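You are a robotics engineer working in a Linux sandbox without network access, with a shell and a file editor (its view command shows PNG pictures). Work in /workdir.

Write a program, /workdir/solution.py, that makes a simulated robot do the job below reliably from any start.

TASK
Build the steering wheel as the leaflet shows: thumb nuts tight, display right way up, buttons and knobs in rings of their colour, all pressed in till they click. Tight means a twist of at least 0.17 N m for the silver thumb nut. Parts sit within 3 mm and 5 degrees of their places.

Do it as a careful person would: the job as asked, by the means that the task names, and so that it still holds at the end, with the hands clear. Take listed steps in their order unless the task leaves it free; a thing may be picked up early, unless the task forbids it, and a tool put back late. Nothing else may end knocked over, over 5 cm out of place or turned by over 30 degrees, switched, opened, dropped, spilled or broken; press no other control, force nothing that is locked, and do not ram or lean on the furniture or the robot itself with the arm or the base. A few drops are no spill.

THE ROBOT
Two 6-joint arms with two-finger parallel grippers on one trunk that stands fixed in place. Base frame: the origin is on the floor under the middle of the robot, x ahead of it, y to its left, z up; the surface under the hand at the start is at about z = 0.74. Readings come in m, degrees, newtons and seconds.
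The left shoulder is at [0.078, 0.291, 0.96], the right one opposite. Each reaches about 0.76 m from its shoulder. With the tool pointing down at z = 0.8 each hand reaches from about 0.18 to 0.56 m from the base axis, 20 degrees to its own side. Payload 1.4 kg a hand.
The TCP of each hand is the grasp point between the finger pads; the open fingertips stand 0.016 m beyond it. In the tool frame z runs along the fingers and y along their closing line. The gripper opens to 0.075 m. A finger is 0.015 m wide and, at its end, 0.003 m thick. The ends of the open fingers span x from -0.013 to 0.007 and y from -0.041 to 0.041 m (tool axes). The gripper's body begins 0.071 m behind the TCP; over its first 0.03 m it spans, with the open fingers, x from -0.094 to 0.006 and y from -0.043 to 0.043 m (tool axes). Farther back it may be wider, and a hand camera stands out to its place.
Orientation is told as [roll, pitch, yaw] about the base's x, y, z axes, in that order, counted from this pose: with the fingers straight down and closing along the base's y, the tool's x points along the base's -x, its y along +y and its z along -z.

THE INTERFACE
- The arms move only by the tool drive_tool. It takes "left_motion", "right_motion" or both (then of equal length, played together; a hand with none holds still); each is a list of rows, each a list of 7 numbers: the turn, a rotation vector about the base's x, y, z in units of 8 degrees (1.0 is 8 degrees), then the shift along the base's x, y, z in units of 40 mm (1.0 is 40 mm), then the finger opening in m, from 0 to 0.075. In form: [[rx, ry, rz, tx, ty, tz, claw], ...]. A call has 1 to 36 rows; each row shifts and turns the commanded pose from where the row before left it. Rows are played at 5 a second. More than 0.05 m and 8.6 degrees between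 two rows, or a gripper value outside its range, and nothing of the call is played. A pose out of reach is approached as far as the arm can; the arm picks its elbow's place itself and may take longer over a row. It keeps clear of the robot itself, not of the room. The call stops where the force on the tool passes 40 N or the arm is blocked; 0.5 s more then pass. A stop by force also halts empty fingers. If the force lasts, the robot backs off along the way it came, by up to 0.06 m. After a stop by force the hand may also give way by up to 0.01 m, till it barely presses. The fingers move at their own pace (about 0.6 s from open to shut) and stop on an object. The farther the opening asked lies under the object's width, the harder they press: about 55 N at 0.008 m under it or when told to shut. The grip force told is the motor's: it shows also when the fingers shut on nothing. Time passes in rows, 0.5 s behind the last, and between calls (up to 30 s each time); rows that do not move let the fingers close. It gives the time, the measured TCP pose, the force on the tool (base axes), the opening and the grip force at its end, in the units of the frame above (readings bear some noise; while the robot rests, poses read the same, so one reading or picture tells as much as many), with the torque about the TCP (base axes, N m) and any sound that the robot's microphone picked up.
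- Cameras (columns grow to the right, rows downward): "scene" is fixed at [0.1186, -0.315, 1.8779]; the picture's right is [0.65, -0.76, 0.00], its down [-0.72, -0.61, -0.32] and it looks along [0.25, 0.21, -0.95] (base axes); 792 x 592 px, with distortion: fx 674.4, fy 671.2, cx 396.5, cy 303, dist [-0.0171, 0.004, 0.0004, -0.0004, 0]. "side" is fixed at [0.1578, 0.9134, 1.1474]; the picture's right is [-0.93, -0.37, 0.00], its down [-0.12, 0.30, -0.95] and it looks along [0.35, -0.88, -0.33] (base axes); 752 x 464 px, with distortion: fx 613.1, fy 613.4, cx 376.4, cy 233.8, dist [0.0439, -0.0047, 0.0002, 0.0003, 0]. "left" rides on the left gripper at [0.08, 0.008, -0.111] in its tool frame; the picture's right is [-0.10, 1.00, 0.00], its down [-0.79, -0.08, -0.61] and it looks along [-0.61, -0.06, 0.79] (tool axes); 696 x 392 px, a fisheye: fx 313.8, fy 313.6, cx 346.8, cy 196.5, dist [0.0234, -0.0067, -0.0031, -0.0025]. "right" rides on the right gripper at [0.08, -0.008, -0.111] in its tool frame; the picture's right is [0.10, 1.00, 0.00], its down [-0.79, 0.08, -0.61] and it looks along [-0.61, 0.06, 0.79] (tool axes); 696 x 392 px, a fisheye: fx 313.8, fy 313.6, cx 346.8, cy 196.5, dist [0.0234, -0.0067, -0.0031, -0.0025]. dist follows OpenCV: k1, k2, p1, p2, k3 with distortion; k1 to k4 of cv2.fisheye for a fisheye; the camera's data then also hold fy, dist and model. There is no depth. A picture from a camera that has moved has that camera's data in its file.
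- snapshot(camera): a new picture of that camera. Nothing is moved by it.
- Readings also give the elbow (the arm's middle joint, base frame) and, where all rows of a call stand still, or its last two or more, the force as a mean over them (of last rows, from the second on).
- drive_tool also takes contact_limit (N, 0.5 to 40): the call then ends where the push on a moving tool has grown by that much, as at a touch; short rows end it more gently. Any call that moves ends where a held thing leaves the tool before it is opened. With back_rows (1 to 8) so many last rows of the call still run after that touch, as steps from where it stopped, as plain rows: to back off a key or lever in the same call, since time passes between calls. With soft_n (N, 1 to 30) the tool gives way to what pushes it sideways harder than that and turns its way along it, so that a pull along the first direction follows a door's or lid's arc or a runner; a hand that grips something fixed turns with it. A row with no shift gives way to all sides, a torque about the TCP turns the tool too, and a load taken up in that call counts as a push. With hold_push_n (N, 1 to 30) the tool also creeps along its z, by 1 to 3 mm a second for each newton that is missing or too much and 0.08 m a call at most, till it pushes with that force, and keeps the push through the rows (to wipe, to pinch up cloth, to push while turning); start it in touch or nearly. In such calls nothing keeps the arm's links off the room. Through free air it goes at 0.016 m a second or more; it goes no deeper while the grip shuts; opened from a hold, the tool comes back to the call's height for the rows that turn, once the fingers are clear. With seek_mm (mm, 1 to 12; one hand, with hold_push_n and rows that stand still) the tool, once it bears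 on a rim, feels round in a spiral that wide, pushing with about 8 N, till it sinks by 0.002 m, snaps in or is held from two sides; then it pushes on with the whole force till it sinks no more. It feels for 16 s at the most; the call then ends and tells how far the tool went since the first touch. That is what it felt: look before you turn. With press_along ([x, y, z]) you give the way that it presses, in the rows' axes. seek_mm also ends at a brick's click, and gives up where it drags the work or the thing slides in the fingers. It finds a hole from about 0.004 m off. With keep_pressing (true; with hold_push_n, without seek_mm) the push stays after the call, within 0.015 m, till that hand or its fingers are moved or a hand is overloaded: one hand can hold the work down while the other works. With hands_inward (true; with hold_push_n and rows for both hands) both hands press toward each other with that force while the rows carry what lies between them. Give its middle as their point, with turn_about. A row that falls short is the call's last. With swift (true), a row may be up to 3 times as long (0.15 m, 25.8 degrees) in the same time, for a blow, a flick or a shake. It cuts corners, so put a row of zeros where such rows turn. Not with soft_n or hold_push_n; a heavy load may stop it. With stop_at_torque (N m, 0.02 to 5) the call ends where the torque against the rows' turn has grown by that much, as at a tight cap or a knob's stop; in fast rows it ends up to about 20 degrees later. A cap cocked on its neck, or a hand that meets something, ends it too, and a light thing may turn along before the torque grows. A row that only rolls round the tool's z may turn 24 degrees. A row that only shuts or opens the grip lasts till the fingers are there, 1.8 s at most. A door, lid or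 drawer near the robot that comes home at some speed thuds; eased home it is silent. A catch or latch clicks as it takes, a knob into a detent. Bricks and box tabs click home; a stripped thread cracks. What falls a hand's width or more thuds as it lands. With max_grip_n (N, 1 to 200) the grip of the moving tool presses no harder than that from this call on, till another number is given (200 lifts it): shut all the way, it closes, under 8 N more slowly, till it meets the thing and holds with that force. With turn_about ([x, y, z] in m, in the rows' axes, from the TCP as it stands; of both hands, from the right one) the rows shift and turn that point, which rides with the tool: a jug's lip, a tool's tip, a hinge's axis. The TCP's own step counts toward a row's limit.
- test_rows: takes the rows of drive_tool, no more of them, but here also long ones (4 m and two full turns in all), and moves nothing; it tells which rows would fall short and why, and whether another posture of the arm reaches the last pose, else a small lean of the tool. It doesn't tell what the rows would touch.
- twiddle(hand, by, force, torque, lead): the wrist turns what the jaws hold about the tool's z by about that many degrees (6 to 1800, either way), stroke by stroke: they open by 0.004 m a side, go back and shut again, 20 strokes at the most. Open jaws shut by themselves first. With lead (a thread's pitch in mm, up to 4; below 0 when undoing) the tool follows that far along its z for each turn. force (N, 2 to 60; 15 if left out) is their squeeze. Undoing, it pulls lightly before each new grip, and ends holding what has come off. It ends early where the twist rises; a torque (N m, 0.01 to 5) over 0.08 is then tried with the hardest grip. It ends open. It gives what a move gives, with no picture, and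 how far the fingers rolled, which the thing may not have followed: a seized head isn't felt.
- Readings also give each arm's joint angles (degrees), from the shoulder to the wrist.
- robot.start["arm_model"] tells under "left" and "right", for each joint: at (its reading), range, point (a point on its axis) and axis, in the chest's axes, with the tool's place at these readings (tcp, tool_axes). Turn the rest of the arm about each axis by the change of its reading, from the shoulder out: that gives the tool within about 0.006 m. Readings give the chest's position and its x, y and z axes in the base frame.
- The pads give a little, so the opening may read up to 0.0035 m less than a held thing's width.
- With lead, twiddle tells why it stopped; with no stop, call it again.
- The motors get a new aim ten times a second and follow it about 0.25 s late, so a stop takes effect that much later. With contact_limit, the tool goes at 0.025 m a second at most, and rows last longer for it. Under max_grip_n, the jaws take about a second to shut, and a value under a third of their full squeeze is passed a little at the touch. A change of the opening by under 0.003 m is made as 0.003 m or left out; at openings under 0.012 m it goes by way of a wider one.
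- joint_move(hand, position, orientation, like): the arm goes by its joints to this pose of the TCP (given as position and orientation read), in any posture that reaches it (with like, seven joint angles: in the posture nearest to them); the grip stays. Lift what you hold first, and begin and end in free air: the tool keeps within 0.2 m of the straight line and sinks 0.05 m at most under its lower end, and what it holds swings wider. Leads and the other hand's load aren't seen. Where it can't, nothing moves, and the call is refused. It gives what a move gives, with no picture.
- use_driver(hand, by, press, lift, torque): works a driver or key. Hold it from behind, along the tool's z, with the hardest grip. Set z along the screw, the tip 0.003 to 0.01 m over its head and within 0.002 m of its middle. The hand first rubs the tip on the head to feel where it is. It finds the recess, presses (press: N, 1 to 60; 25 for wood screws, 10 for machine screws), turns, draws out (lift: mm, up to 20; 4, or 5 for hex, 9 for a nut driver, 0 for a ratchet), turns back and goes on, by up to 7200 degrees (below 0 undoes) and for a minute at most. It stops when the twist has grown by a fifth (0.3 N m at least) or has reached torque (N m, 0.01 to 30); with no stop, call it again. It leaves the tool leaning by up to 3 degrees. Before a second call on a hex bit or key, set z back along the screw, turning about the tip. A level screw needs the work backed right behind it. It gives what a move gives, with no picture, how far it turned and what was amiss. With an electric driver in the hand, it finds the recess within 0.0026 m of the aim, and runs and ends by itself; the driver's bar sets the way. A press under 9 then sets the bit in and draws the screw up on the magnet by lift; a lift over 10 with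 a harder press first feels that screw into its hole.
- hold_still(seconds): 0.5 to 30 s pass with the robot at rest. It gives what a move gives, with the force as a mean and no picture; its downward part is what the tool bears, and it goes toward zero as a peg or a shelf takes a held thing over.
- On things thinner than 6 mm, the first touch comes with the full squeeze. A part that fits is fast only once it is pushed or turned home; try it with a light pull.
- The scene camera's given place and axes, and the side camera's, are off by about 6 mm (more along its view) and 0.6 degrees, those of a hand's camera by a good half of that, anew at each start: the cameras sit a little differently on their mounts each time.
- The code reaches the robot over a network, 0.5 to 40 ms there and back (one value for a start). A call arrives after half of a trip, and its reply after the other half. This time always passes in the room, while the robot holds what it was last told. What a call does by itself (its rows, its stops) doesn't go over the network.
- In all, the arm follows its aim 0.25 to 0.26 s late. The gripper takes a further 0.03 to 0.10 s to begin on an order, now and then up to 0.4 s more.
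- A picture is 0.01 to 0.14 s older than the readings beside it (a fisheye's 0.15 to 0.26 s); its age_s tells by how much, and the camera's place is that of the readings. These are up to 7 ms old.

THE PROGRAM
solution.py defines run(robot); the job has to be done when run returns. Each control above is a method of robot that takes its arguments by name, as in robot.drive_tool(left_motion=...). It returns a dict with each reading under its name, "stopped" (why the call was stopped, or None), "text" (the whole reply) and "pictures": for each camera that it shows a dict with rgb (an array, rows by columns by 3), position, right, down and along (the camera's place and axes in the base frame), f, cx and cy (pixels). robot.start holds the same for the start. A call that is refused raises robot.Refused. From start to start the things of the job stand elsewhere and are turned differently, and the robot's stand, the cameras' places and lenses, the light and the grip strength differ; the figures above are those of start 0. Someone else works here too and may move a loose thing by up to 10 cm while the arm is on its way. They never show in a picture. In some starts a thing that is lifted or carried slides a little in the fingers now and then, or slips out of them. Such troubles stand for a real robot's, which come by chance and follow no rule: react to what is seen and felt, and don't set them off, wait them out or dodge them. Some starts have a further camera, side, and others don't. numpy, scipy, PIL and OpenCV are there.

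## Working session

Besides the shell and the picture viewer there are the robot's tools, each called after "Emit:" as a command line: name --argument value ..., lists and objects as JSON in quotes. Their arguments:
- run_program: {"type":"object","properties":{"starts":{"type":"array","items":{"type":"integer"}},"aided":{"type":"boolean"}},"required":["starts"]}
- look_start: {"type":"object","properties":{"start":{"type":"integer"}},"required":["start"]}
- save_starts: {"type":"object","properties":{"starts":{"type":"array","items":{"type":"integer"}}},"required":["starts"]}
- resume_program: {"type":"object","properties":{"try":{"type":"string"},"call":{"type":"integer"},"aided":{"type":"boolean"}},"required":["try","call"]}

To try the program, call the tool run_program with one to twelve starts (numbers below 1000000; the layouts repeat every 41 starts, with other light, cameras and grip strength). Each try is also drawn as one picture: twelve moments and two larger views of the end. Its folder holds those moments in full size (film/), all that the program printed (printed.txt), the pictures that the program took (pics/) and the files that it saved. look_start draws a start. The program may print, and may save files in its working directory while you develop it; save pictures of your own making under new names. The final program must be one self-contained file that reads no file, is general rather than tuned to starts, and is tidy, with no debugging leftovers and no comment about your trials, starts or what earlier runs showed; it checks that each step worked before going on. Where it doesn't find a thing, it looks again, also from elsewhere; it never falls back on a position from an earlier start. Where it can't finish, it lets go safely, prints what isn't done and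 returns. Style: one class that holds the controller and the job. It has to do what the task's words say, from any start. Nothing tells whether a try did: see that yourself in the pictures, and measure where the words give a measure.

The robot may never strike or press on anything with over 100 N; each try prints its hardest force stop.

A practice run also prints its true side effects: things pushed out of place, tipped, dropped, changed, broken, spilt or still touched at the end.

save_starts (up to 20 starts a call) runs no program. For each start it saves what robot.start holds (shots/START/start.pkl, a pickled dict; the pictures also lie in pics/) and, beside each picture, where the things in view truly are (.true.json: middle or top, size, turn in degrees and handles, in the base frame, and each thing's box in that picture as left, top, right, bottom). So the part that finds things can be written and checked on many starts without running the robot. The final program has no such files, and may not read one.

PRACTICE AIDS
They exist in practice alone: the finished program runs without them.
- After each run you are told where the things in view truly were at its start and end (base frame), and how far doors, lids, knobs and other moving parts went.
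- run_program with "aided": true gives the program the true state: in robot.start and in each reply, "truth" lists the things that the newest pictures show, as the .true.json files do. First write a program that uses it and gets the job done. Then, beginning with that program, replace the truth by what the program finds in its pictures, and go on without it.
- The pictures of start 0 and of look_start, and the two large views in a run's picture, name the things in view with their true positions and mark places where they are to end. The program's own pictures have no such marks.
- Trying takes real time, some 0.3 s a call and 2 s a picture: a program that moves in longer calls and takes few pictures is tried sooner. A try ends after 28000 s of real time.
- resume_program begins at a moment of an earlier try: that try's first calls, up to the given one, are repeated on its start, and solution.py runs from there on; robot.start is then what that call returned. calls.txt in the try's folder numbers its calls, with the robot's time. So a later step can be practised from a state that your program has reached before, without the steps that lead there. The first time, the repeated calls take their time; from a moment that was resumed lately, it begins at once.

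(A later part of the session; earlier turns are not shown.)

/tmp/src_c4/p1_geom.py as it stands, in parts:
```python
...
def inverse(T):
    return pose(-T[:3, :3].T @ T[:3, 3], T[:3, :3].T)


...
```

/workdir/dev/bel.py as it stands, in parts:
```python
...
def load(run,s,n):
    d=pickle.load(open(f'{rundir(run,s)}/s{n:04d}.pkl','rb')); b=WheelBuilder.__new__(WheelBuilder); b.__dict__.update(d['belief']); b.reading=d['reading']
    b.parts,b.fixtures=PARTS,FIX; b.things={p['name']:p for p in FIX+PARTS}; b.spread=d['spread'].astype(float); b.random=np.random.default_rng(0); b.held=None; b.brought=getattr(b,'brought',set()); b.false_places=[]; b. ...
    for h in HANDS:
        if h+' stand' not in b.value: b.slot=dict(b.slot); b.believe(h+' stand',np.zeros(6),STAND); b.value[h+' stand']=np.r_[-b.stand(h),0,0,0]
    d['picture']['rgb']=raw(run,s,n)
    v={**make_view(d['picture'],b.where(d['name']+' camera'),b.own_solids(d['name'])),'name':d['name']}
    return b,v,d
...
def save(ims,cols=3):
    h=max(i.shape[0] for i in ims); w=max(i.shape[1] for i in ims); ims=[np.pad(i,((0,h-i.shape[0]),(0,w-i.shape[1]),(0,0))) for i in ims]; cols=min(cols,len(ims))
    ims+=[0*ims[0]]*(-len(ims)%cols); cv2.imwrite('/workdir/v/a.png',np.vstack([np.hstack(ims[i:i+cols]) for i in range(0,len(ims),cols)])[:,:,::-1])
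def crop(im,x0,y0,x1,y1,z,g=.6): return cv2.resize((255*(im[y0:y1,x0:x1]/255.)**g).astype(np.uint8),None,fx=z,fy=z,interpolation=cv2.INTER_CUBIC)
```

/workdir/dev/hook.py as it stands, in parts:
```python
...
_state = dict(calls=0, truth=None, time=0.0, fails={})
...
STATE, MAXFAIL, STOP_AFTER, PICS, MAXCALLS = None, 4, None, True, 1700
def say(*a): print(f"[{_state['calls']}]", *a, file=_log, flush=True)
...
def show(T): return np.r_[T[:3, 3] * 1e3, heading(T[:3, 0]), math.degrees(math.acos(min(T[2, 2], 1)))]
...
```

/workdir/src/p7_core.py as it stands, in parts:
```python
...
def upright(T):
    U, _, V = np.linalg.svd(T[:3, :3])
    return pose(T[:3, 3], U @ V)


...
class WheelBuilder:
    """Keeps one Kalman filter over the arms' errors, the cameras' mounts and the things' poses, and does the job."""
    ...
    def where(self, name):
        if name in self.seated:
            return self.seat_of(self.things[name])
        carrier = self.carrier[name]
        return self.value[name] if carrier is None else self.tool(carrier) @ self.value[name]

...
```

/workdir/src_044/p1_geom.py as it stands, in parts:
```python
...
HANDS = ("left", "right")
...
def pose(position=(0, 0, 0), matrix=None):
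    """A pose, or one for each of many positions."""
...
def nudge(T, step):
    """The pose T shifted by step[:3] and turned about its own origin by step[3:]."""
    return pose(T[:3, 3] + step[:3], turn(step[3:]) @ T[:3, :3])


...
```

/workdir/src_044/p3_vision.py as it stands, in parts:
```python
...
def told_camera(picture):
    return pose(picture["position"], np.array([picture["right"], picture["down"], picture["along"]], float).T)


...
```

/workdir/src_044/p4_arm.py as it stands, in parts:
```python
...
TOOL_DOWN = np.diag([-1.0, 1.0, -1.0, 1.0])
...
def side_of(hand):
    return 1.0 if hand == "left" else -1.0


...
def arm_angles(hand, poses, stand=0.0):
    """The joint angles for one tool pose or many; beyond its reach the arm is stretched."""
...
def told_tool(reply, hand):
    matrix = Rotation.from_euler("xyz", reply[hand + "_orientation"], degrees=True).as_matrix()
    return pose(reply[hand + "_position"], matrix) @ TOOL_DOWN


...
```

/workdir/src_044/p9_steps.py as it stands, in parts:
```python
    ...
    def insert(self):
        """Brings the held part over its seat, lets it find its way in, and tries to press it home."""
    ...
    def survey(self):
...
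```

```bash
cd /workdir; cat > dev/ends.py <<'EOF'
"""ends.py run [starts]: the last moment of each try, cropped round the clamp plate"""
import sys,glob,numpy as np,cv2
from PIL import Image, ImageDraw
run=sys.argv[1]; ds=sorted(glob.glob(f'/workdir/runs/{run}_start*'))
if sys.argv[2:]: ds=[d for d in ds if d.split('start')[-1] in sys.argv[2:]]
W,H=440,300; out=Image.new('RGB',(W*3,H*((len(ds)+2)//3)))
for i,d in enumerate(ds):
    im=Image.open(sorted(glob.glob(d+'/film/*'))[-1]).convert('RGB'); a=np.asarray(im).astype(float)
    red=(a[...,0]>2.2*a[...,1])&(a[...,0]>2.0*a[...,2])&(a[...,0]>70); red[:100]=0; red[350:]=0
    g=cv2.GaussianBlur(red.astype(np.float32),(0,0),6); y,x=np.unravel_index(g.argmax(),g.shape)
    t=im.crop((int(x-88),int(y-60),int(x+88),int(y+60))).resize((W,H),Image.LANCZOS); ImageDraw.Draw(t).text((4,4),d.split('start')[-1],fill=(255,0,0))
    out.paste(t,(W*(i%3),H*(i//3)))
out.save('/workdir/v/ends.png')
EOF
python dev/ends.py 044 329 331 333 334 336 337
cat > dev/sheet.py <<'EOF'
"""sheet.py run start from to [cols] [w]: the program's own pictures of a clean run"""
import sys,glob,os,numpy as np,cv2,json
run,s,a,b=sys.argv[1],sys.argv[2],int(sys.argv[3]),int(sys.argv[4]); cols=int(sys.argv[5]) if sys.argv[5:] else 4; w=int(sys.argv[6]) if sys.argv[6:] else 400
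fs=sorted((int(os.path.basename(f).split('_')[0]),f) for f in glob.glob(f'/workdir/runs/{run}_start{s}/pics/*.png')); fs=[(n,f) for n,f in fs if a<=n<=b]
ims=[]
for n,f in fs:
    im=cv2.imread(f); im=(255*(im/255.)**.8).astype(np.uint8); im=cv2.resize(im,(w,int(w*392/696)),interpolation=cv2.INTER_AREA); cv2.putText(im,os.path.basename(f)[:-4],(4,14),0,.5,(0,255,255)); ims.append(im)
ims+=[0*ims[0]]*(-len(ims)%cols); cv2.imwrite('/workdir/v/a.png',np.vstack([np.hstack(ims[i:i+cols]) for i in range(0,len(ims),cols)])); print([n for n,_ in fs])
EOF
ls runs/044_start335/pics | grep png | sort -n | tail -100 | tr '\n' ' '
```

```text
1054_left.png 1057_left.png 1060_left.png 1063_left.png 1071_left.png 1080_left.png 1084_right.png 1087_right.png 1090_right.png 1092_right.png 1097_right.png 1099_right.png 1103_right.png 1107_right.png 1112_right.png 1114_right.png 1117_right.png 1119_right.png 1127_right.png 1130_right.png 1133_right.png 1136_right.png 1142_right.png 1144_right.png 1150_right.png 1158_right.png 1160_right.png 1164_right.png 1167_right.png 1170_right.png 1175_right.png 1177_right.png 1180_right.png 1182_right.png 1186_right.png 1188_right.png 1191_right.png 1193_right.png 1197_right.png 1200_right.png 1203_right.png 1205_right.png 1209_right.png 1212_right.png 1215_right.png 1217_right.png 1227_right.png 1230_right.png 1233_right.png 1235_right.png 1243_right.png 1245_right.png 1249_right.png 1252_right.png 1259_right.png 1262_right.png 1264_right.png 1266_right.png 1268_right.png 1270_right.png 1272_right.png 1274_right.png 1276_right.png 1278_right.png 1279_right.png 1280_right.png 1282_right.png 1283_right.png 1284_right.png 1285_right.png 1287_scene.png 1289_left.png 1291_left.png 1294_right.png 1296_right.png 1299_left.png 1301_left.png 1303_left.png 1305_left.png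 1306_scene.png 1308_left.png 1310_left.png 1312_left.png 1314_left.png 1316_left.png 1319_left.png 1321_left.png 1324_left.png 1326_left.png 1328_left.png 1330_left.png 1333_left.png 1335_left.png 1337_left.png 1340_left.png 1342_left.png 1344_left.png 1346_left.png 1349_left.png 1351_left.png 
```

View /workdir/v/ends.png

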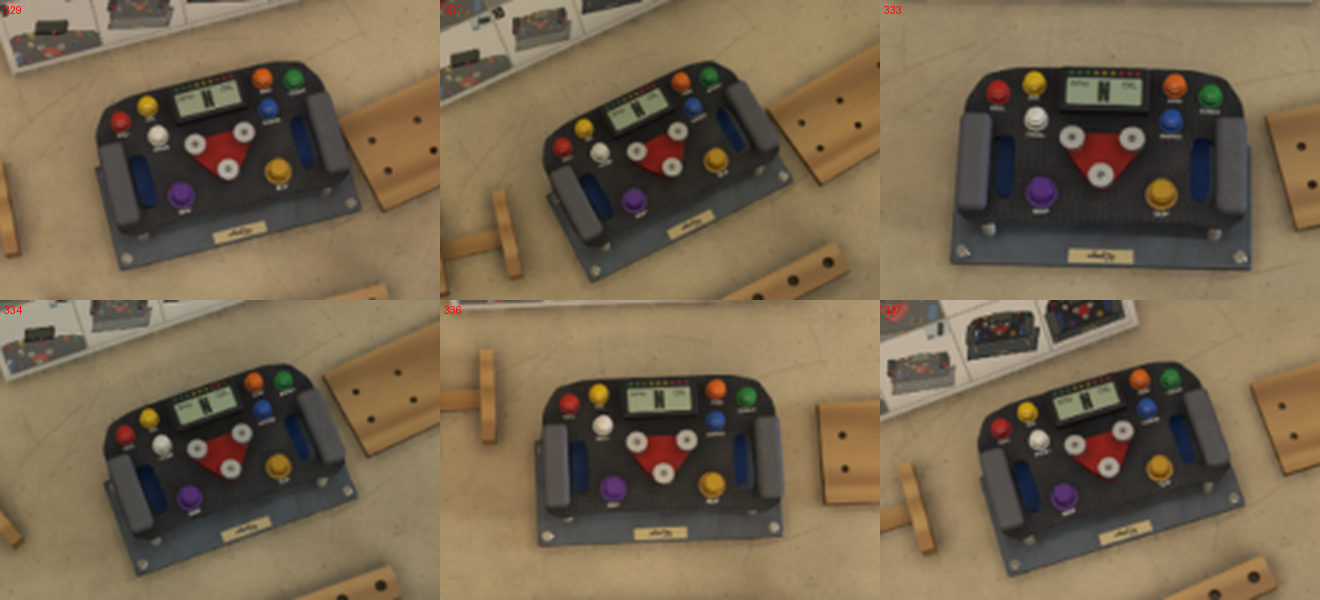

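```bash
cd /workdir; cp solution.py dev/solution_044.py; python dev/sheet.py 044 335 1084 1170 4 420
```

```text
[1084, 1087, 1090, 1092, 1097, 1099, 1103, 1107, 1112, 1114, 1117, 1119, 1127, 1130, 1133, 1136, 1142, 1144, 1150, 1158, 1160, 1164, 1167, 1170]
```

View /workdir/v/a.png

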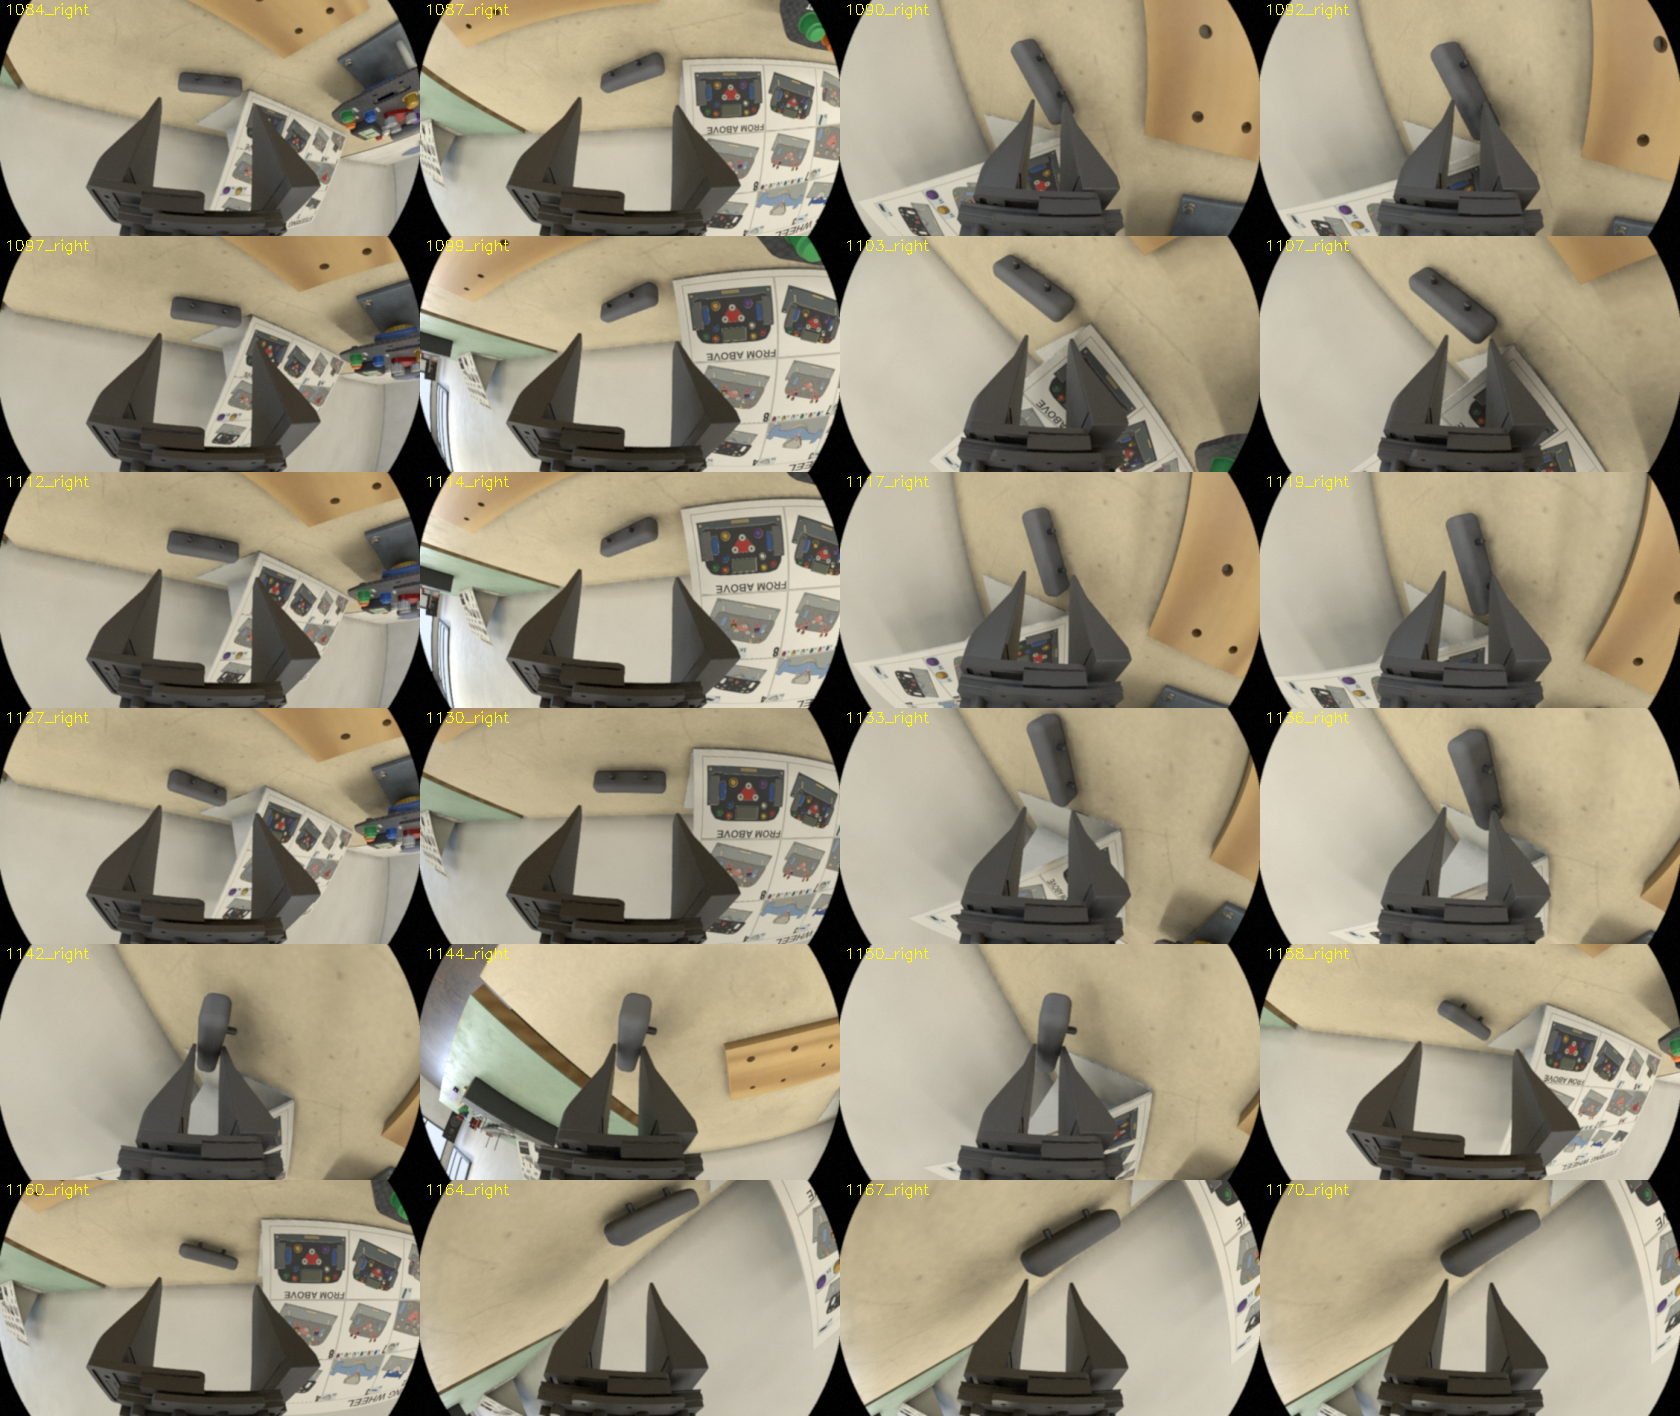

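```bash
cd /workdir; ls runs/044_start335/pics | grep png | sort -n | head -40 | tr '\n' ' '; ls runs/044_start335/pics | grep scene; cat runs/044_start335/pics/003_scene.json 2>/dev/null; cat dev/core.py; ls dev/*.py | tr '\n' ' '
```

```text
000_left.png 000_right.png 000_scene.png 000_side.png 004_scene.png 007_left.png 009_left.png 012_left.png 014_left.png 017_left.png 021_left.png 023_left.png 026_left.png 028_left.png 031_left.png 032_scene.png 034_left.png 037_left.png 039_left.png 043_right.png 046_right.png 048_right.png 051_right.png 053_right.png 056_right.png 059_right.png 061_right.png 064_right.png 066_right.png 067_scene.png 069_right.png 072_right.png 074_right.png 077_right.png 079_right.png 083_right.png 085_right.png 092_right.png 095_right.png 105_right.png 000_scene.json
000_scene.png
004_scene.json
004_scene.png
032_scene.json
032_scene.png
067_scene.json
067_scene.png
1287_scene.json
1287_scene.png
1306_scene.json
1306_scene.png
942_scene.json
942_scene.png
import pickle,sys
import glob
exec(compile(''.join(open(f).read() for f in sorted(glob.glob('/workdir/src/p*.py'))),'src','exec'))
from sheet import sheet,bright
DOWN=np.diag([-1.,1.,-1.])
def read(r,h): return pose(r[h+'_position'],Rotation.from_euler('xyz',r[h+'_orientation'],degrees=True).as_matrix()@DOWN)
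def gripper(w,g=0.0):
    S=[]
    for s in (1,-1):
        h=w*500
        P=[(7,0,16),(-4,0,16),(7,2.5,16),(-4,2.5,16),(7,0,-62),(7,30,-62),(-75,0,-62),(-75,28,-62)]
        S.append(solid([(x,s*(y+h),z) for x,y,z in P]))
    S.append(prism(rectangle(-94,12,-70,70),-90,-56))
    return S
def hview(l,camera=None):
    p=l['pic']; C=told_camera(p); U,_,V=np.linalg.svd(C[:3,:3]); C[:3,:3]=U@V
    if l['cam'] not in HANDS: return make_view(p,C)
    T=read(l['read'],l['cam'])
    if camera is not None: T=camera@inverse(C)@T; C=camera
    return make_view(p,C,screens_of(gripper(l['read'][l['cam']+'_grip_width']),T))
def draw(view,shape,T,screens=(),k=2,im=None,crop=False):
    if im is None: im=cv2.resize(bright(view['picture']['rgb'],.8),None,fx=k,fy=k,interpolation=cv2.INTER_CUBIC)
    t=edge_table(view,shape,T,screens,3)
    if t is None: return im
    ok=(t['weights']*np.exp(-.5*(t['offsets']/.8)**2)).sum(1)>.2
    for p,o in zip(t['pixels'],ok): cv2.circle(im,tuple(np.round(((p+.5)*k-.5)*8).astype(int)),8,(0,255,0) if o else (255,0,255),-1,cv2.LINE_AA,3)
    if crop:
        c=(t['pixels'].min(0)+t['pixels'].max(0))/2*k; im=cv2.getRectSubPix(im,(crop,crop),tuple(map(float,c)))
    return im
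def cov(*s): 
    s=np.array(s,float); return np.diag(np.r_[s[:3]*MM,np.radians(s[3:])]**2)
def learn(build,par,free,obs,iters=4,spread=None,verbose=True,wide=0):
    """obs: list of [view, T_expected, T_fit]; joint refinement of the dimensions"""
    for it in range(iters):
        shape=build(par); alt=[build({**par,k:par[k]+1e-4}) for k in free]
        H=np.eye(len(free))*0.05; g=np.zeros(len(free)); rs=[]
        for o in obs:
            view,T0,T=o[:3]; sp=spread if len(o)<4 else o[3]
            w=max(1.0,(wide or 1.8)*(1-it/max(iters-3,1)))
            t=edge_table(view,shape,T,(),int(2.5*w+2))
            if t is None: continue
            T=o[2]=nudge(T,settle_edges(t,np.linalg.inv(sp),step_between(T,T0),[w]*4)[0])
            t=edge_table(view,shape,T,(),int(2.5*w+2))
            if t is None: continue
            b=t['weights']*np.exp(-.5*(t['offsets']/w)**2); tot=b.sum(1); tr=tot/(tot+.15); r=(b*t['offsets']).sum(1)/(tot+1e-9)
            eye=carry(inverse(T),view['camera'][:3,3]); P0=visible_edges(shape,eye)[0]; Jp=np.zeros((len(r),len(free)))
            for j,a in enumerate(alt):
                P1=visible_edges(a,eye)[0]
                if P1.shape!=P0.shape: continue
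                d=(P1-P0)[t['keep']]@T[:3,:3].T/1e-4; d[np.linalg.norm(d,axis=1)>0.02]=0
                Jp[:,j]=(d*t['jacobian'][:,:3]).sum(1)
            J=t['jacobian']; pri=np.linalg.inv(sp); A=J.T@(J*tr[:,None])+np.pad(pri,(0,1))+np.diag([0]*6+[10.]); B=J.T@(Jp*tr[:,None]); ga=J.T@(tr*r)+np.r_[pri@step_between(T,T0),0]
            H+=Jp.T@(Jp*tr[:,None])-B.T@np.linalg.solve(A,B); g+=Jp.T@(tr*r)-B.T@np.linalg.solve(A,ga); rs.append((np.sqrt((tr*r*r).sum()/tr.sum()),tr.mean()/.85))
        d=np.linalg.solve(H,g)
        for k,x in zip(free,d): par[k]+=x
    if verbose:
        print('rms,share',np.round(np.mean(rs,0),3),'min share',np.round(np.min(rs,0)[1],2)); sd=np.sqrt(np.diag(np.linalg.inv(H)))
        print(' '.join(f'{k}={par[k]:.2f}({s:.2f})' for k,s in zip(free,sd)))
    return par
dev/aid.py dev/aid2.py dev/bel.py dev/cal1.py dev/cal2.py dev/cam.py dev/cf.py dev/ck.py dev/core.py dev/d1.py dev/d2.py dev/d3.py dev/dif.py dev/disp.py dev/disp2.py dev/disp3.py dev/disp4.py dev/dr1.py dev/drags.py dev/e1.py dev/e2.py dev/e3.py dev/e4.py dev/e5.py dev/e6.py dev/e7.py dev/e8.py dev/e9.py dev/ed.py dev/ends.py dev/ex.py dev/far.py dev/g1.py dev/g2.py dev/g3.py dev/g4.py dev/g5.py dev/g6.py dev/g7.py dev/g8.py dev/g9.py dev/gq.py dev/gr.py dev/gv.py dev/hook.py dev/inhand.py dev/ins.py dev/ins2.py dev/ins3.py dev/ins4.py dev/ins5.py dev/ins6.py dev/ins7.py dev/ins8.py dev/j1.py dev/j3.py dev/jigcmp.py dev/kin.py dev/kin0.py dev/lb.py dev/lf.py dev/lg.py dev/lj.py dev/lj2.py dev/lj3.py dev/longs.py dev/ls.py dev/lw.py dev/lw2.py dev/m2.py dev/mont.py dev/nut1.py dev/nuts.py dev/p1.py dev/p2.py dev/p3.py dev/p4.py dev/p5.py dev/p6.py dev/p7.py dev/p8.py dev/pins.py dev/pins2.py dev/plans.py dev/plates.py dev/plates2.py dev/q1.py dev/q2.py dev/r1.py dev/recal.py dev/relerr.py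 dev/rt.py dev/s2.py dev/sc.py dev/sc2.py dev/sc3.py dev/scan.py dev/self2.py dev/self3.py dev/self4.py dev/sheet.py dev/shelf.py dev/slips.py dev/smoke.py dev/solution_044.py dev/sq.py dev/st.py dev/supp.py dev/t1.py dev/t10.py dev/t2.py dev/t3.py dev/t4.py dev/t5.py dev/t6.py dev/t7.py dev/t8.py dev/t9.py dev/tab.py dev/tcperr.py dev/tcpfit.py dev/tcpfit2.py dev/tcpfit3.py dev/track.py dev/turned.py dev/wheelscore.py dev/wide.py dev/x1.py dev/x1f.py dev/z1.py 
```

```bash
cd /workdir/dev; mv sheet.py own.py; ls __pycache__ | grep sheet; cat > sheet.py <<'EOF'
import numpy as np,cv2
def bright(im,g=.7): return (255*(np.asarray(im)/255.)**g).astype(np.uint8)
def sheet(ims,path='/workdir/v/a.png',cols=3):
    h=max(i.shape[0] for i in ims); w=max(i.shape[1] for i in ims); ims=[np.pad(i,((0,h-i.shape[0]),(0,w-i.shape[1]),(0,0))) for i in ims]; cols=min(cols,len(ims))
    ims+=[0*ims[0]]*(-len(ims)%cols); cv2.imwrite(path,np.vstack([np.hstack(ims[i:i+cols]) for i in range(0,len(ims),cols)])[:,:,::-1])
EOF
cat ../runs/044_start335/pics/004_scene.json; cat ../runs/044_start335/pics/007_left.json; python - <<'EOF'
import cv2,numpy as np
d='/workdir/runs/044_start335/pics/'
ims=[cv2.imread(d+f) for f in ('004_scene.png','1287_scene.png')]
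cv2.imwrite('/workdir/v/a.png',np.hstack(ims))
EOF
```

```text
{"position": [0.7466, -0.0606, 1.8717], "right": [-0.0249, 0.9997, 0.0], "down": [0.9538, 0.0238, -0.2994], "along": [-0.2993, -0.0075, -0.9541], "f": 767.1, "cx": 396.5, "cy": 303.0, "fy": 763.5, "dist": [-0.0171, 0.004, 0.0004, -0.0004, 0], "model": "radial", "age_s": 0.059}{"position": [0.2549, 0.0424, 0.8574], "right": [0.5084, 0.8577, 0.077], "down": [-0.0076, -0.0849, 0.9964], "along": [0.8611, -0.5072, -0.0365], "f": 313.8, "cx": 346.8, "cy": 196.5, "fy": 313.6, "dist": [0.0234, -0.0067, -0.0031, -0.0025], "model": "fisheye", "age_s": 0.191}
```

View /workdir/v/a.png

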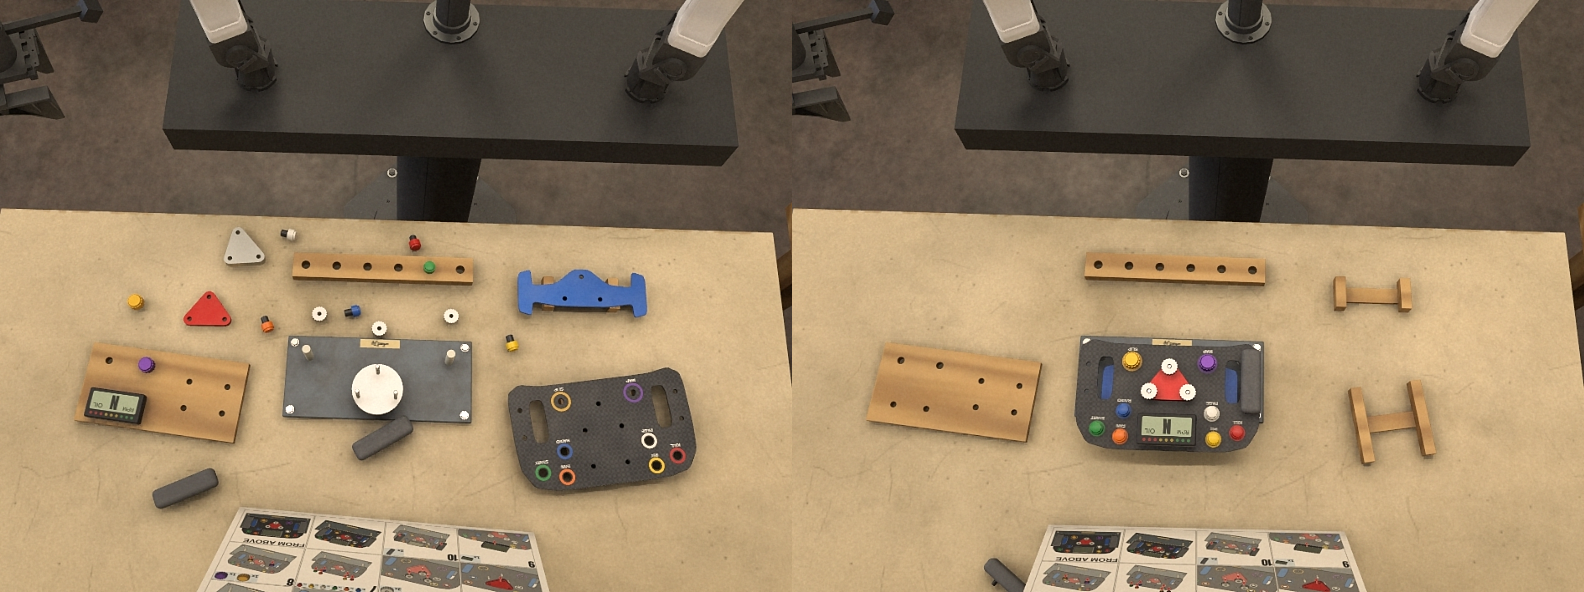

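```bash
cd /workdir/dev; cat > replay.py <<'EOF'
"""replay.py run start: the survey of a clean run, from its own pictures"""
import sys,os,pickle,glob,json,time
sys.path.insert(0,'/workdir/dev')
os.makedirs('/tmp/replay',exist_ok=True); os.chdir('/tmp/replay')
exec(compile(''.join(open(f).read() for f in sorted(glob.glob(os.environ.get('SRC','/workdir/src')+'/p*.py')))+'\n'+open('/workdir/dev/hook.py').read(),'src','exec'))
def pic(f):
    p=json.load(open(f[:-4]+'.json')); p['rgb']=cv2.imread(f)[:,:,::-1].copy(); return p
MOUNT={h:pose((0.08,0.008*side_of(h),-0.111)) for h in HANDS}
class Done(Exception): pass
class Fake:
    class Refused(Exception): pass
    def __init__(s,run,st):
        d=f'/workdir/runs/{run}_start{st}/pics/'; s.files=[f for n,f in sorted((int(os.path.basename(f).split('_')[0]),f) for f in glob.glob(d+'*.png')) if n>0]
        ref=pickle.load(open('/workdir/shots/0/start.pkl','rb')); s.T={}; s.w={h:.075 for h in HANDS}; pics={}
        for h in HANDS:
            m=inverse(told_tool(ref,h))@upright(told_camera(ref['pictures'][h])); pics[h]=pic(d+f'000_{h}.png'); s.T[h]=upright(told_camera(pics[h]))@inverse(m)
        s.start={**s.read(),'pictures':pics}
    def read(s):
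        r={'stopped':None,'time':0}
        for g in HANDS:
            r[g+'_position']=s.T[g][:3,3]; r[g+'_orientation']=Rotation.from_matrix((s.T[g]@TOOL_DOWN)[:3,:3]).as_euler('xyz',degrees=True)
            r[g+'_grip_width']=s.w[g]; r[g+'_gripper_force']=0; r[g+'_joint angles']=[0,0,0,90+np.degrees(arm_angles(g,s.T[g])[2]),0,0,0]; r[g+'_contact_force']=[0,0,0]; r[g+'_torque']=[0,0,0]
        return r
    def drive_tool(s,**k):
        h='left' if 'left_motion' in k else 'right'
        for row in k[h+'_motion']: row=np.array(row); s.T[h]=nudge(s.T[h],np.r_[row[3:6]*.04,np.radians(row[:3]*8)]); s.w[h]=row[6]
        return s.read()
    def hold_still(s,seconds): return s.read()
    def snapshot(s,camera):
        f=s.files.pop(0); say('PIC',os.path.basename(f))
        if not f.endswith(camera+'.png'): raise Done(f)
        return {'pictures':{camera:pic(f)}}
if __name__=='__main__':
    run=sys.argv[1]
    for st in sys.argv[2:]:
        _log=open(f'log{st}.txt','w'); _state['calls']=0; PICS=len(sys.argv)==3; b=WheelBuilder(Fake(run,st))
        try: b.survey()
        except Done as e: print('diverged',e)
        print(st,'calls',_state['calls'],'missing',set(b.things)-b.known,'leaflet',show(b.where('leaflet')) if 'leaflet' in b.known else None,'in jig',show(inverse(b.where('jig'))@b.where('leaflet')) if 'leaflet' in b.known else None,flush=True)
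        pickle.dump({k:v for k,v in b.__dict__.items() if k not in('robot','parts','fixtures','things') and not callable(v)},open(f'b{st}.pkl','wb'))
EOF
time python replay.py 044 335; grep -n "leaflet\|grip" /tmp/replay/log335.txt | cut -c1-150
```

```text
335 calls 50 missing set() leaflet [715.9 -75.8 743.  -93.1  60. ] in jig [-19.3 180.    4.1  -3.   60.3]
1:[0]   search ['jig', 'rack', 'tray', 'leaflet']
6:[3]    spot s leaflet 0.84 p0.84 e1.02 r0 [715 -76 743 -93  60] 
16:[3]    spot s left grip 0.86 p0.89 e0.97 r0 [ 679 -363  748  -66    0] 
26:[3]    spot s right grip 0.57 p0.63 e0.89 r0 [601 -86 748 -60   0] 
58:[22]    spot l right grip 0.62 p0.70 e0.89 r0 [603 -83 748 -59   0] 
61:[24]    spot l right grip 0.65 p0.72 e0.90 r0 [600 -73 748 122   0] 
63:[25]    spot s right grip 0.86 p0.88 e0.98 r0 [ 682 -364  748  -65    0] 
66:[27]    spot l left grip 0.50 p0.63 e0.77 r0 [370 537 748 179   0] 
102:[50]    spot r left grip 0.70 p0.72 e0.98 r0 [607 -82 748 -59   0] 
real	0m27.527s
user	0m27.446s
sys	0m0.396s
```

```bash
cd /workdir/dev; for f in longs far gq gr drags; do echo "## $f"; head -c 1500 $f.py; echo; done; ls ../runs | sed 's/_start.*//' | uniq -c | tr '\n' ' '; ls -d ../runs/*_start{7,48,89,5,46,87,11,52,93} 2>/dev/null | tr '\n' ' '
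```

```text
## longs
import glob,re,sys
for f in sorted(glob.glob('/workdir/runs/0[12]*/log.txt')):
    cur=None; rest=''; plan=''
    for l in open(f):
        m=re.match(r'\[(\d+)\] ==== (.*?) +(aside )?t\d',l)
        if m: cur=m.group(2); continue
        if cur and re.search(sys.argv[1],cur):
            if ' spot ' in l and cur in l: rest=re.search(r' (r-?\d) (\[[^]]*\])',l).group(0)
            if ' plan ->' in l: plan=l.split('->')[1].strip()
            if 'plan_load' in l and ('ROUGH' in plan or ' r0' not in rest and ' r-1' not in rest): print(f.split('/')[3][:12],l.split()[0],cur[:7],re.sub(' +',' ',rest+' | '+plan[plan.find('tool'):]+' | '+l.split('->')[1].strip())[:170])

## far
import sys
sys.path.insert(0,'/workdir/dev')
from smoke import *
for s in sys.argv[1:]:
    b=world(int(s))
    for p in b.parts:
        n=p['name']
        if n not in b.known: continue
        c=b.centre(p); h=min(HANDS,key=lambda h:np.linalg.norm(c-shoulder_of(h))); out=(c-shoulder_of(h))[:2]; d=np.linalg.norm(out)
        if d>0.585:
            w=b.plan(p,False); T=b.where(n)
            if w is None or w['cost']>3.2: print(s,n,'d%.0f'%(d*1e3),'yaw%.0f'%wrap(heading(T[:3,0])-heading(np.r_[out,0])),'tilt%.0f z%.0f'%(show(T)[4],T[2,3]*1e3),None if w is None else '%.1f'%w['cost'],flush=True)

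## gq
import sys,re
sys.path.insert(0,'dev')
from bel import *
for a in sys.argv[2:]:
    s,g,xy,ns=a.split(':'); name={'l':'left grip','r':'right grip'}[g]
    for n in ns.split(','):
        b,v,D=load(sys.argv[1],s,int(n)); b.brought=set(); b.known=set(b.known)-{name}; p=np.r_[np.array(xy.split(','),float)*MM,.75]
        C=sorted(b.candidates(v,b.things[name],(p,.13)),key=lambda o:-o['score']); seen=[]; out=[]
        for o in C:
            c=carry(o['pose'],middle_of(o['item']))*1e3; key=(o['rest'],round(heading(o['pose'][:3,0])/90)*(o['rest'] in(1,2)),round(c[0]/40),round(c[1]/40))
            if key not in seen: seen.append(key); out.append(f"r{o['rest']} {o['score']:.2f}(p{o['paint']:.2f} e{o['share']:.2f}) {c[0]:.0f},{c[1]:.0f} y{heading(o['pose'][:3,0]):.0f}")
        print(s,n,' | '.join(out[:3]))

## gr
import sys,re
sys.path.insert(0,'dev')
from bel import *
ims=[]
for a in sys.argv[2:]:
    s,g,xy,ns=a.split(':'); name={'l':'left grip','r':'right grip'}[g]
    for n in ns.split(','):
        b,v,D=load(sys.argv[1],s,int(n)); b.known=set(b.known)-{name}; x,y,yaw=map(float,xy.split(',')); it=b.things[name]; F=[]
        for roll in range(-180,180,15):
            T=shift(x*MM,y*MM,TABLE+.014)@spin('z',yaw)@spin('x',roll)@pose(-it['core']); T0=T
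            for reach in (24,10,5): f=fit_shape(v,it['shape'],T,spread_of(10,10,1,3,3,6),b.screens(v,name),reach); T=f['pose']
            F.append((f['share'],f['count'],np.degrees(np.arctan2(T[2,1],T[2,2])),T))
        F.sort(key=lambda f:-f[0]); print(s,n,[(round(f[0],2),f[1],round(f[2])) for f in F[:6]])
        T=F[0][3]; k=3.4; im=(255*(v['picture']['rgb']/255.)**.6).astype(np.uint8); c=to_pixels(v['picture'],carry(inverse(v['camera']),carry(T,it['core']))).round()
        im=cv2.resize(cv2.getRectSubPix(im,(141,111),tuple(map(float,c))),None,fx=3,fy=3,interpolation=cv2.INTER_CUBIC)
        for p in edge_table(v,it['shape'],T,[],3)['pixels']: cv2.circle(im,tuple(np.round((p-c+(70.5,55.5))*3-.5).astype(int)),1,(255,0,0),-1)
        cv2.putText(im,f'{s}:{n} roll {F[0][2]:.0f}',(4,14),0,.5,(255,255,0)); ims.append(im)
ims+=[0*ims[0]]*(-len(ims)%3)
cv2.imwrite('v/a.png',np.vstack([np.hstack(ims[i:i+3]) for i in range(0,len(ims),3)])[:,:,::-1])

## drags
import re,sys,glob,numpy as np
def nums(s): return np.array([float(x) for x in re.findall(r'-?\d+\.?\d*',s)])
for run in sys.argv[1:]:
  for d in sorted(glob.glob(f'runs/{run}_*')):
    try: L=open(d+'/log.txt').read().split('\n')
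    except: continue
    n=0
    for i,l in enumerate(L):
        m=re.search(r'plan_drag -> (\w+) tool \[(.*?)\] move \[(.*?)\] from \[(.*?)\]',l)
        if not m: continue
        n+=1
        if n>4: continue
        name=[x for x in L[:i] if '====' in x][-1].split('====')[1].rsplit(' t',1)[0].replace('aside','').strip()
        plan,move,src=nums(m[2]),nums(m[3]),nums(m[4]); t3=t6=None; before=after=nxt=None; seen6=False
        for j in range(i+1,min(i+80,len(L))):
            x=L[j]
            if 'TROUBLE' in x and not seen6: break
            tr=re.search(name+r'.*\| true \[(.*?)\] y(-?\d+)',x) 
            if tr and not seen6: before=np.r_[nums(tr[1]),float(tr[2])]
            if tr and seen6 and after is None: after=np.r_[nums(tr[1]),float(tr[2])]
            sp=re.search(r'spot . '+name+r'.*?\[(.*?)\]',x)
            if sp and seen6: nxt=nums(sp[1]); break
            p=re.search(r't\d+ \[([^\]]*)\]',x)
            if "'hold_push_n': 3" in x and not seen6 and p: t3=nums(p[1])
            if "'hold_push_n': 6" in x and not seen6: seen6=True; t6=p and nums(p[1])
        if not seen6: print(d[5:],l.split()[0],name,'no drag'); continue
        print(d[5:],l.split()[0],name,'at',src[[0,1,3,4]].astype(int),'lean',plan[[4,5]].astype(int),'move'
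      3 030      12 031      12 032      12 033      12 034      12 035       1 036       1 037       1 038      12 039       6 040       7 041       7 042      12 043      12 044 ../runs/031_start5 ../runs/033_start46 ../runs/033_start48 ../runs/035_start87 ../runs/035_start89 ../runs/035_start93 
```

```bash
cd /workdir; for r in 034 035 039 043; do cat runs/${r}_start*/log.txt | grep -o "TROUBLE in.*" | sed -E 's/(white|blue|yellow|orange|red|green) button/button/; s/(purple|gold) knob/knob/; s/(left|right) grip/grip/; s/thumb nut [123]/nut/'; done | sort | uniq -c | sort -rn | head -50; grep -l "in the way under" runs/0{34,35,39,43}_start*/log.txt
```

```text
     29 TROUBLE in drive the grip slipped out of the fingers
     20 TROUBLE in inspect the button is not where it was
     19 TROUBLE in drive the display slipped out of the fingers
     18 TROUBLE in tighten the nut is not tight
     14 TROUBLE in drive the knob slipped out of the fingers
     14 TROUBLE in drive the button slipped out of the fingers
     12 TROUBLE in drive the nut slipped out of the fingers
     12 TROUBLE in approach the grip does not show under the fingers
     11 TROUBLE in inspect the knob is not where it was
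     11 TROUBLE in inspect the display is not where it was
     11 TROUBLE in approach the display does not show under the fingers
      8 TROUBLE in plan_load the paddle bar is held askew
      8 TROUBLE in plan_load the button is held askew
      8 TROUBLE in inspect the nut is not where it was
      8 TROUBLE in inspect the grip is not where it was
      7 TROUBLE in approach the spacer does not show under the fingers
      6 TROUBLE in pick the fingers did not shut on the nut
      6 TROUBLE in advance the button did not click
      5 TROUBLE in lay_down something is in the way under the button
      5 TROUBLE in drive the spacer slipped out of the fingers
      4 TROUBLE in inspect the spacer is not where it was
      4 TROUBLE in insert the seat of the button does not show
      4 TROUBLE in approach the clamp plate does not show under the fingers
      4 TROUBLE in approach the button does not show under the fingers
      3 TROUBLE in tighten the nut went on upside down
      3 TROUBLE in plan_load the display is held askew
      3 TROUBLE in plan_drag no hand reaches the display
      3 TROUBLE in pick the fingers did not shut on the button
      3 TROUBLE in lay_down something is in the way under the display
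      3 TROUBLE in insert the display has turned in the fingers
      3 TROUBLE in confirm the button does not sit at its seat
      3 TROUBLE in approach the nut does not show under the fingers
      3 TROUBLE in approach the knob does not show under the fingers
      2 TROUBLE in travel the arm was stopped on its way
      2 TROUBLE in plan_load the knob is held askew
      2 TROUBLE in plan_load the grip is held askew
      2 TROUBLE in pick the fingers met something beside the button
      2 TROUBLE in pick the fingers did not shut on the display
      2 TROUBLE in inspect the paddle bar is not where it was
      2 TROUBLE in insert the grip has turned in the fingers
      2 TROUBLE in confirm the paddle bar does not sit at its seat
      2 TROUBLE in confirm the knob does not sit at its seat
      2 TROUBLE in confirm the display does not sit at its seat
      1 TROUBLE in plan_load the clamp plate is held askew
      1 TROUBLE in plan_drag no hand reaches the button
      1 TROUBLE in pick the fingers met something beside the nut
      1 TROUBLE in pick the fingers met something beside the grip
      1 TROUBLE in pick the fingers met something beside the display
      1 TROUBLE in pick the fingers did not shut on the knob
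      1 TROUBLE in lay_down something is in the way under the grip
runs/034_start74/log.txt
runs/035_start83/log.txt
runs/035_start92/log.txt
runs/043_start318/log.txt
```

```bash
cd /workdir; grep -n "==== .*grip\|TROUBLE.*grip" runs/035_start89/log.txt runs/033_start48/log.txt runs/035_start87/log.txt | cut -c1-150
```

```text
runs/035_start89/log.txt:77:[53] ==== right grip aside t118
runs/035_start89/log.txt:1377:[999] ==== left grip  t2009
runs/035_start89/log.txt:1437:[1043] ==== right grip  t2079
runs/035_start89/log.txt:1466:[1066] ==== right grip  t2126
runs/035_start87/log.txt:27:[3] ==== left grip aside t7
runs/035_start87/log.txt:74:[41] ==== right grip aside t97
runs/035_start87/log.txt:1328:[978] ==== left grip  t1974
runs/035_start87/log.txt:1377:[1016] ==== right grip  t2026grep: runs/033_start48/log.txt: No such file or directory
```

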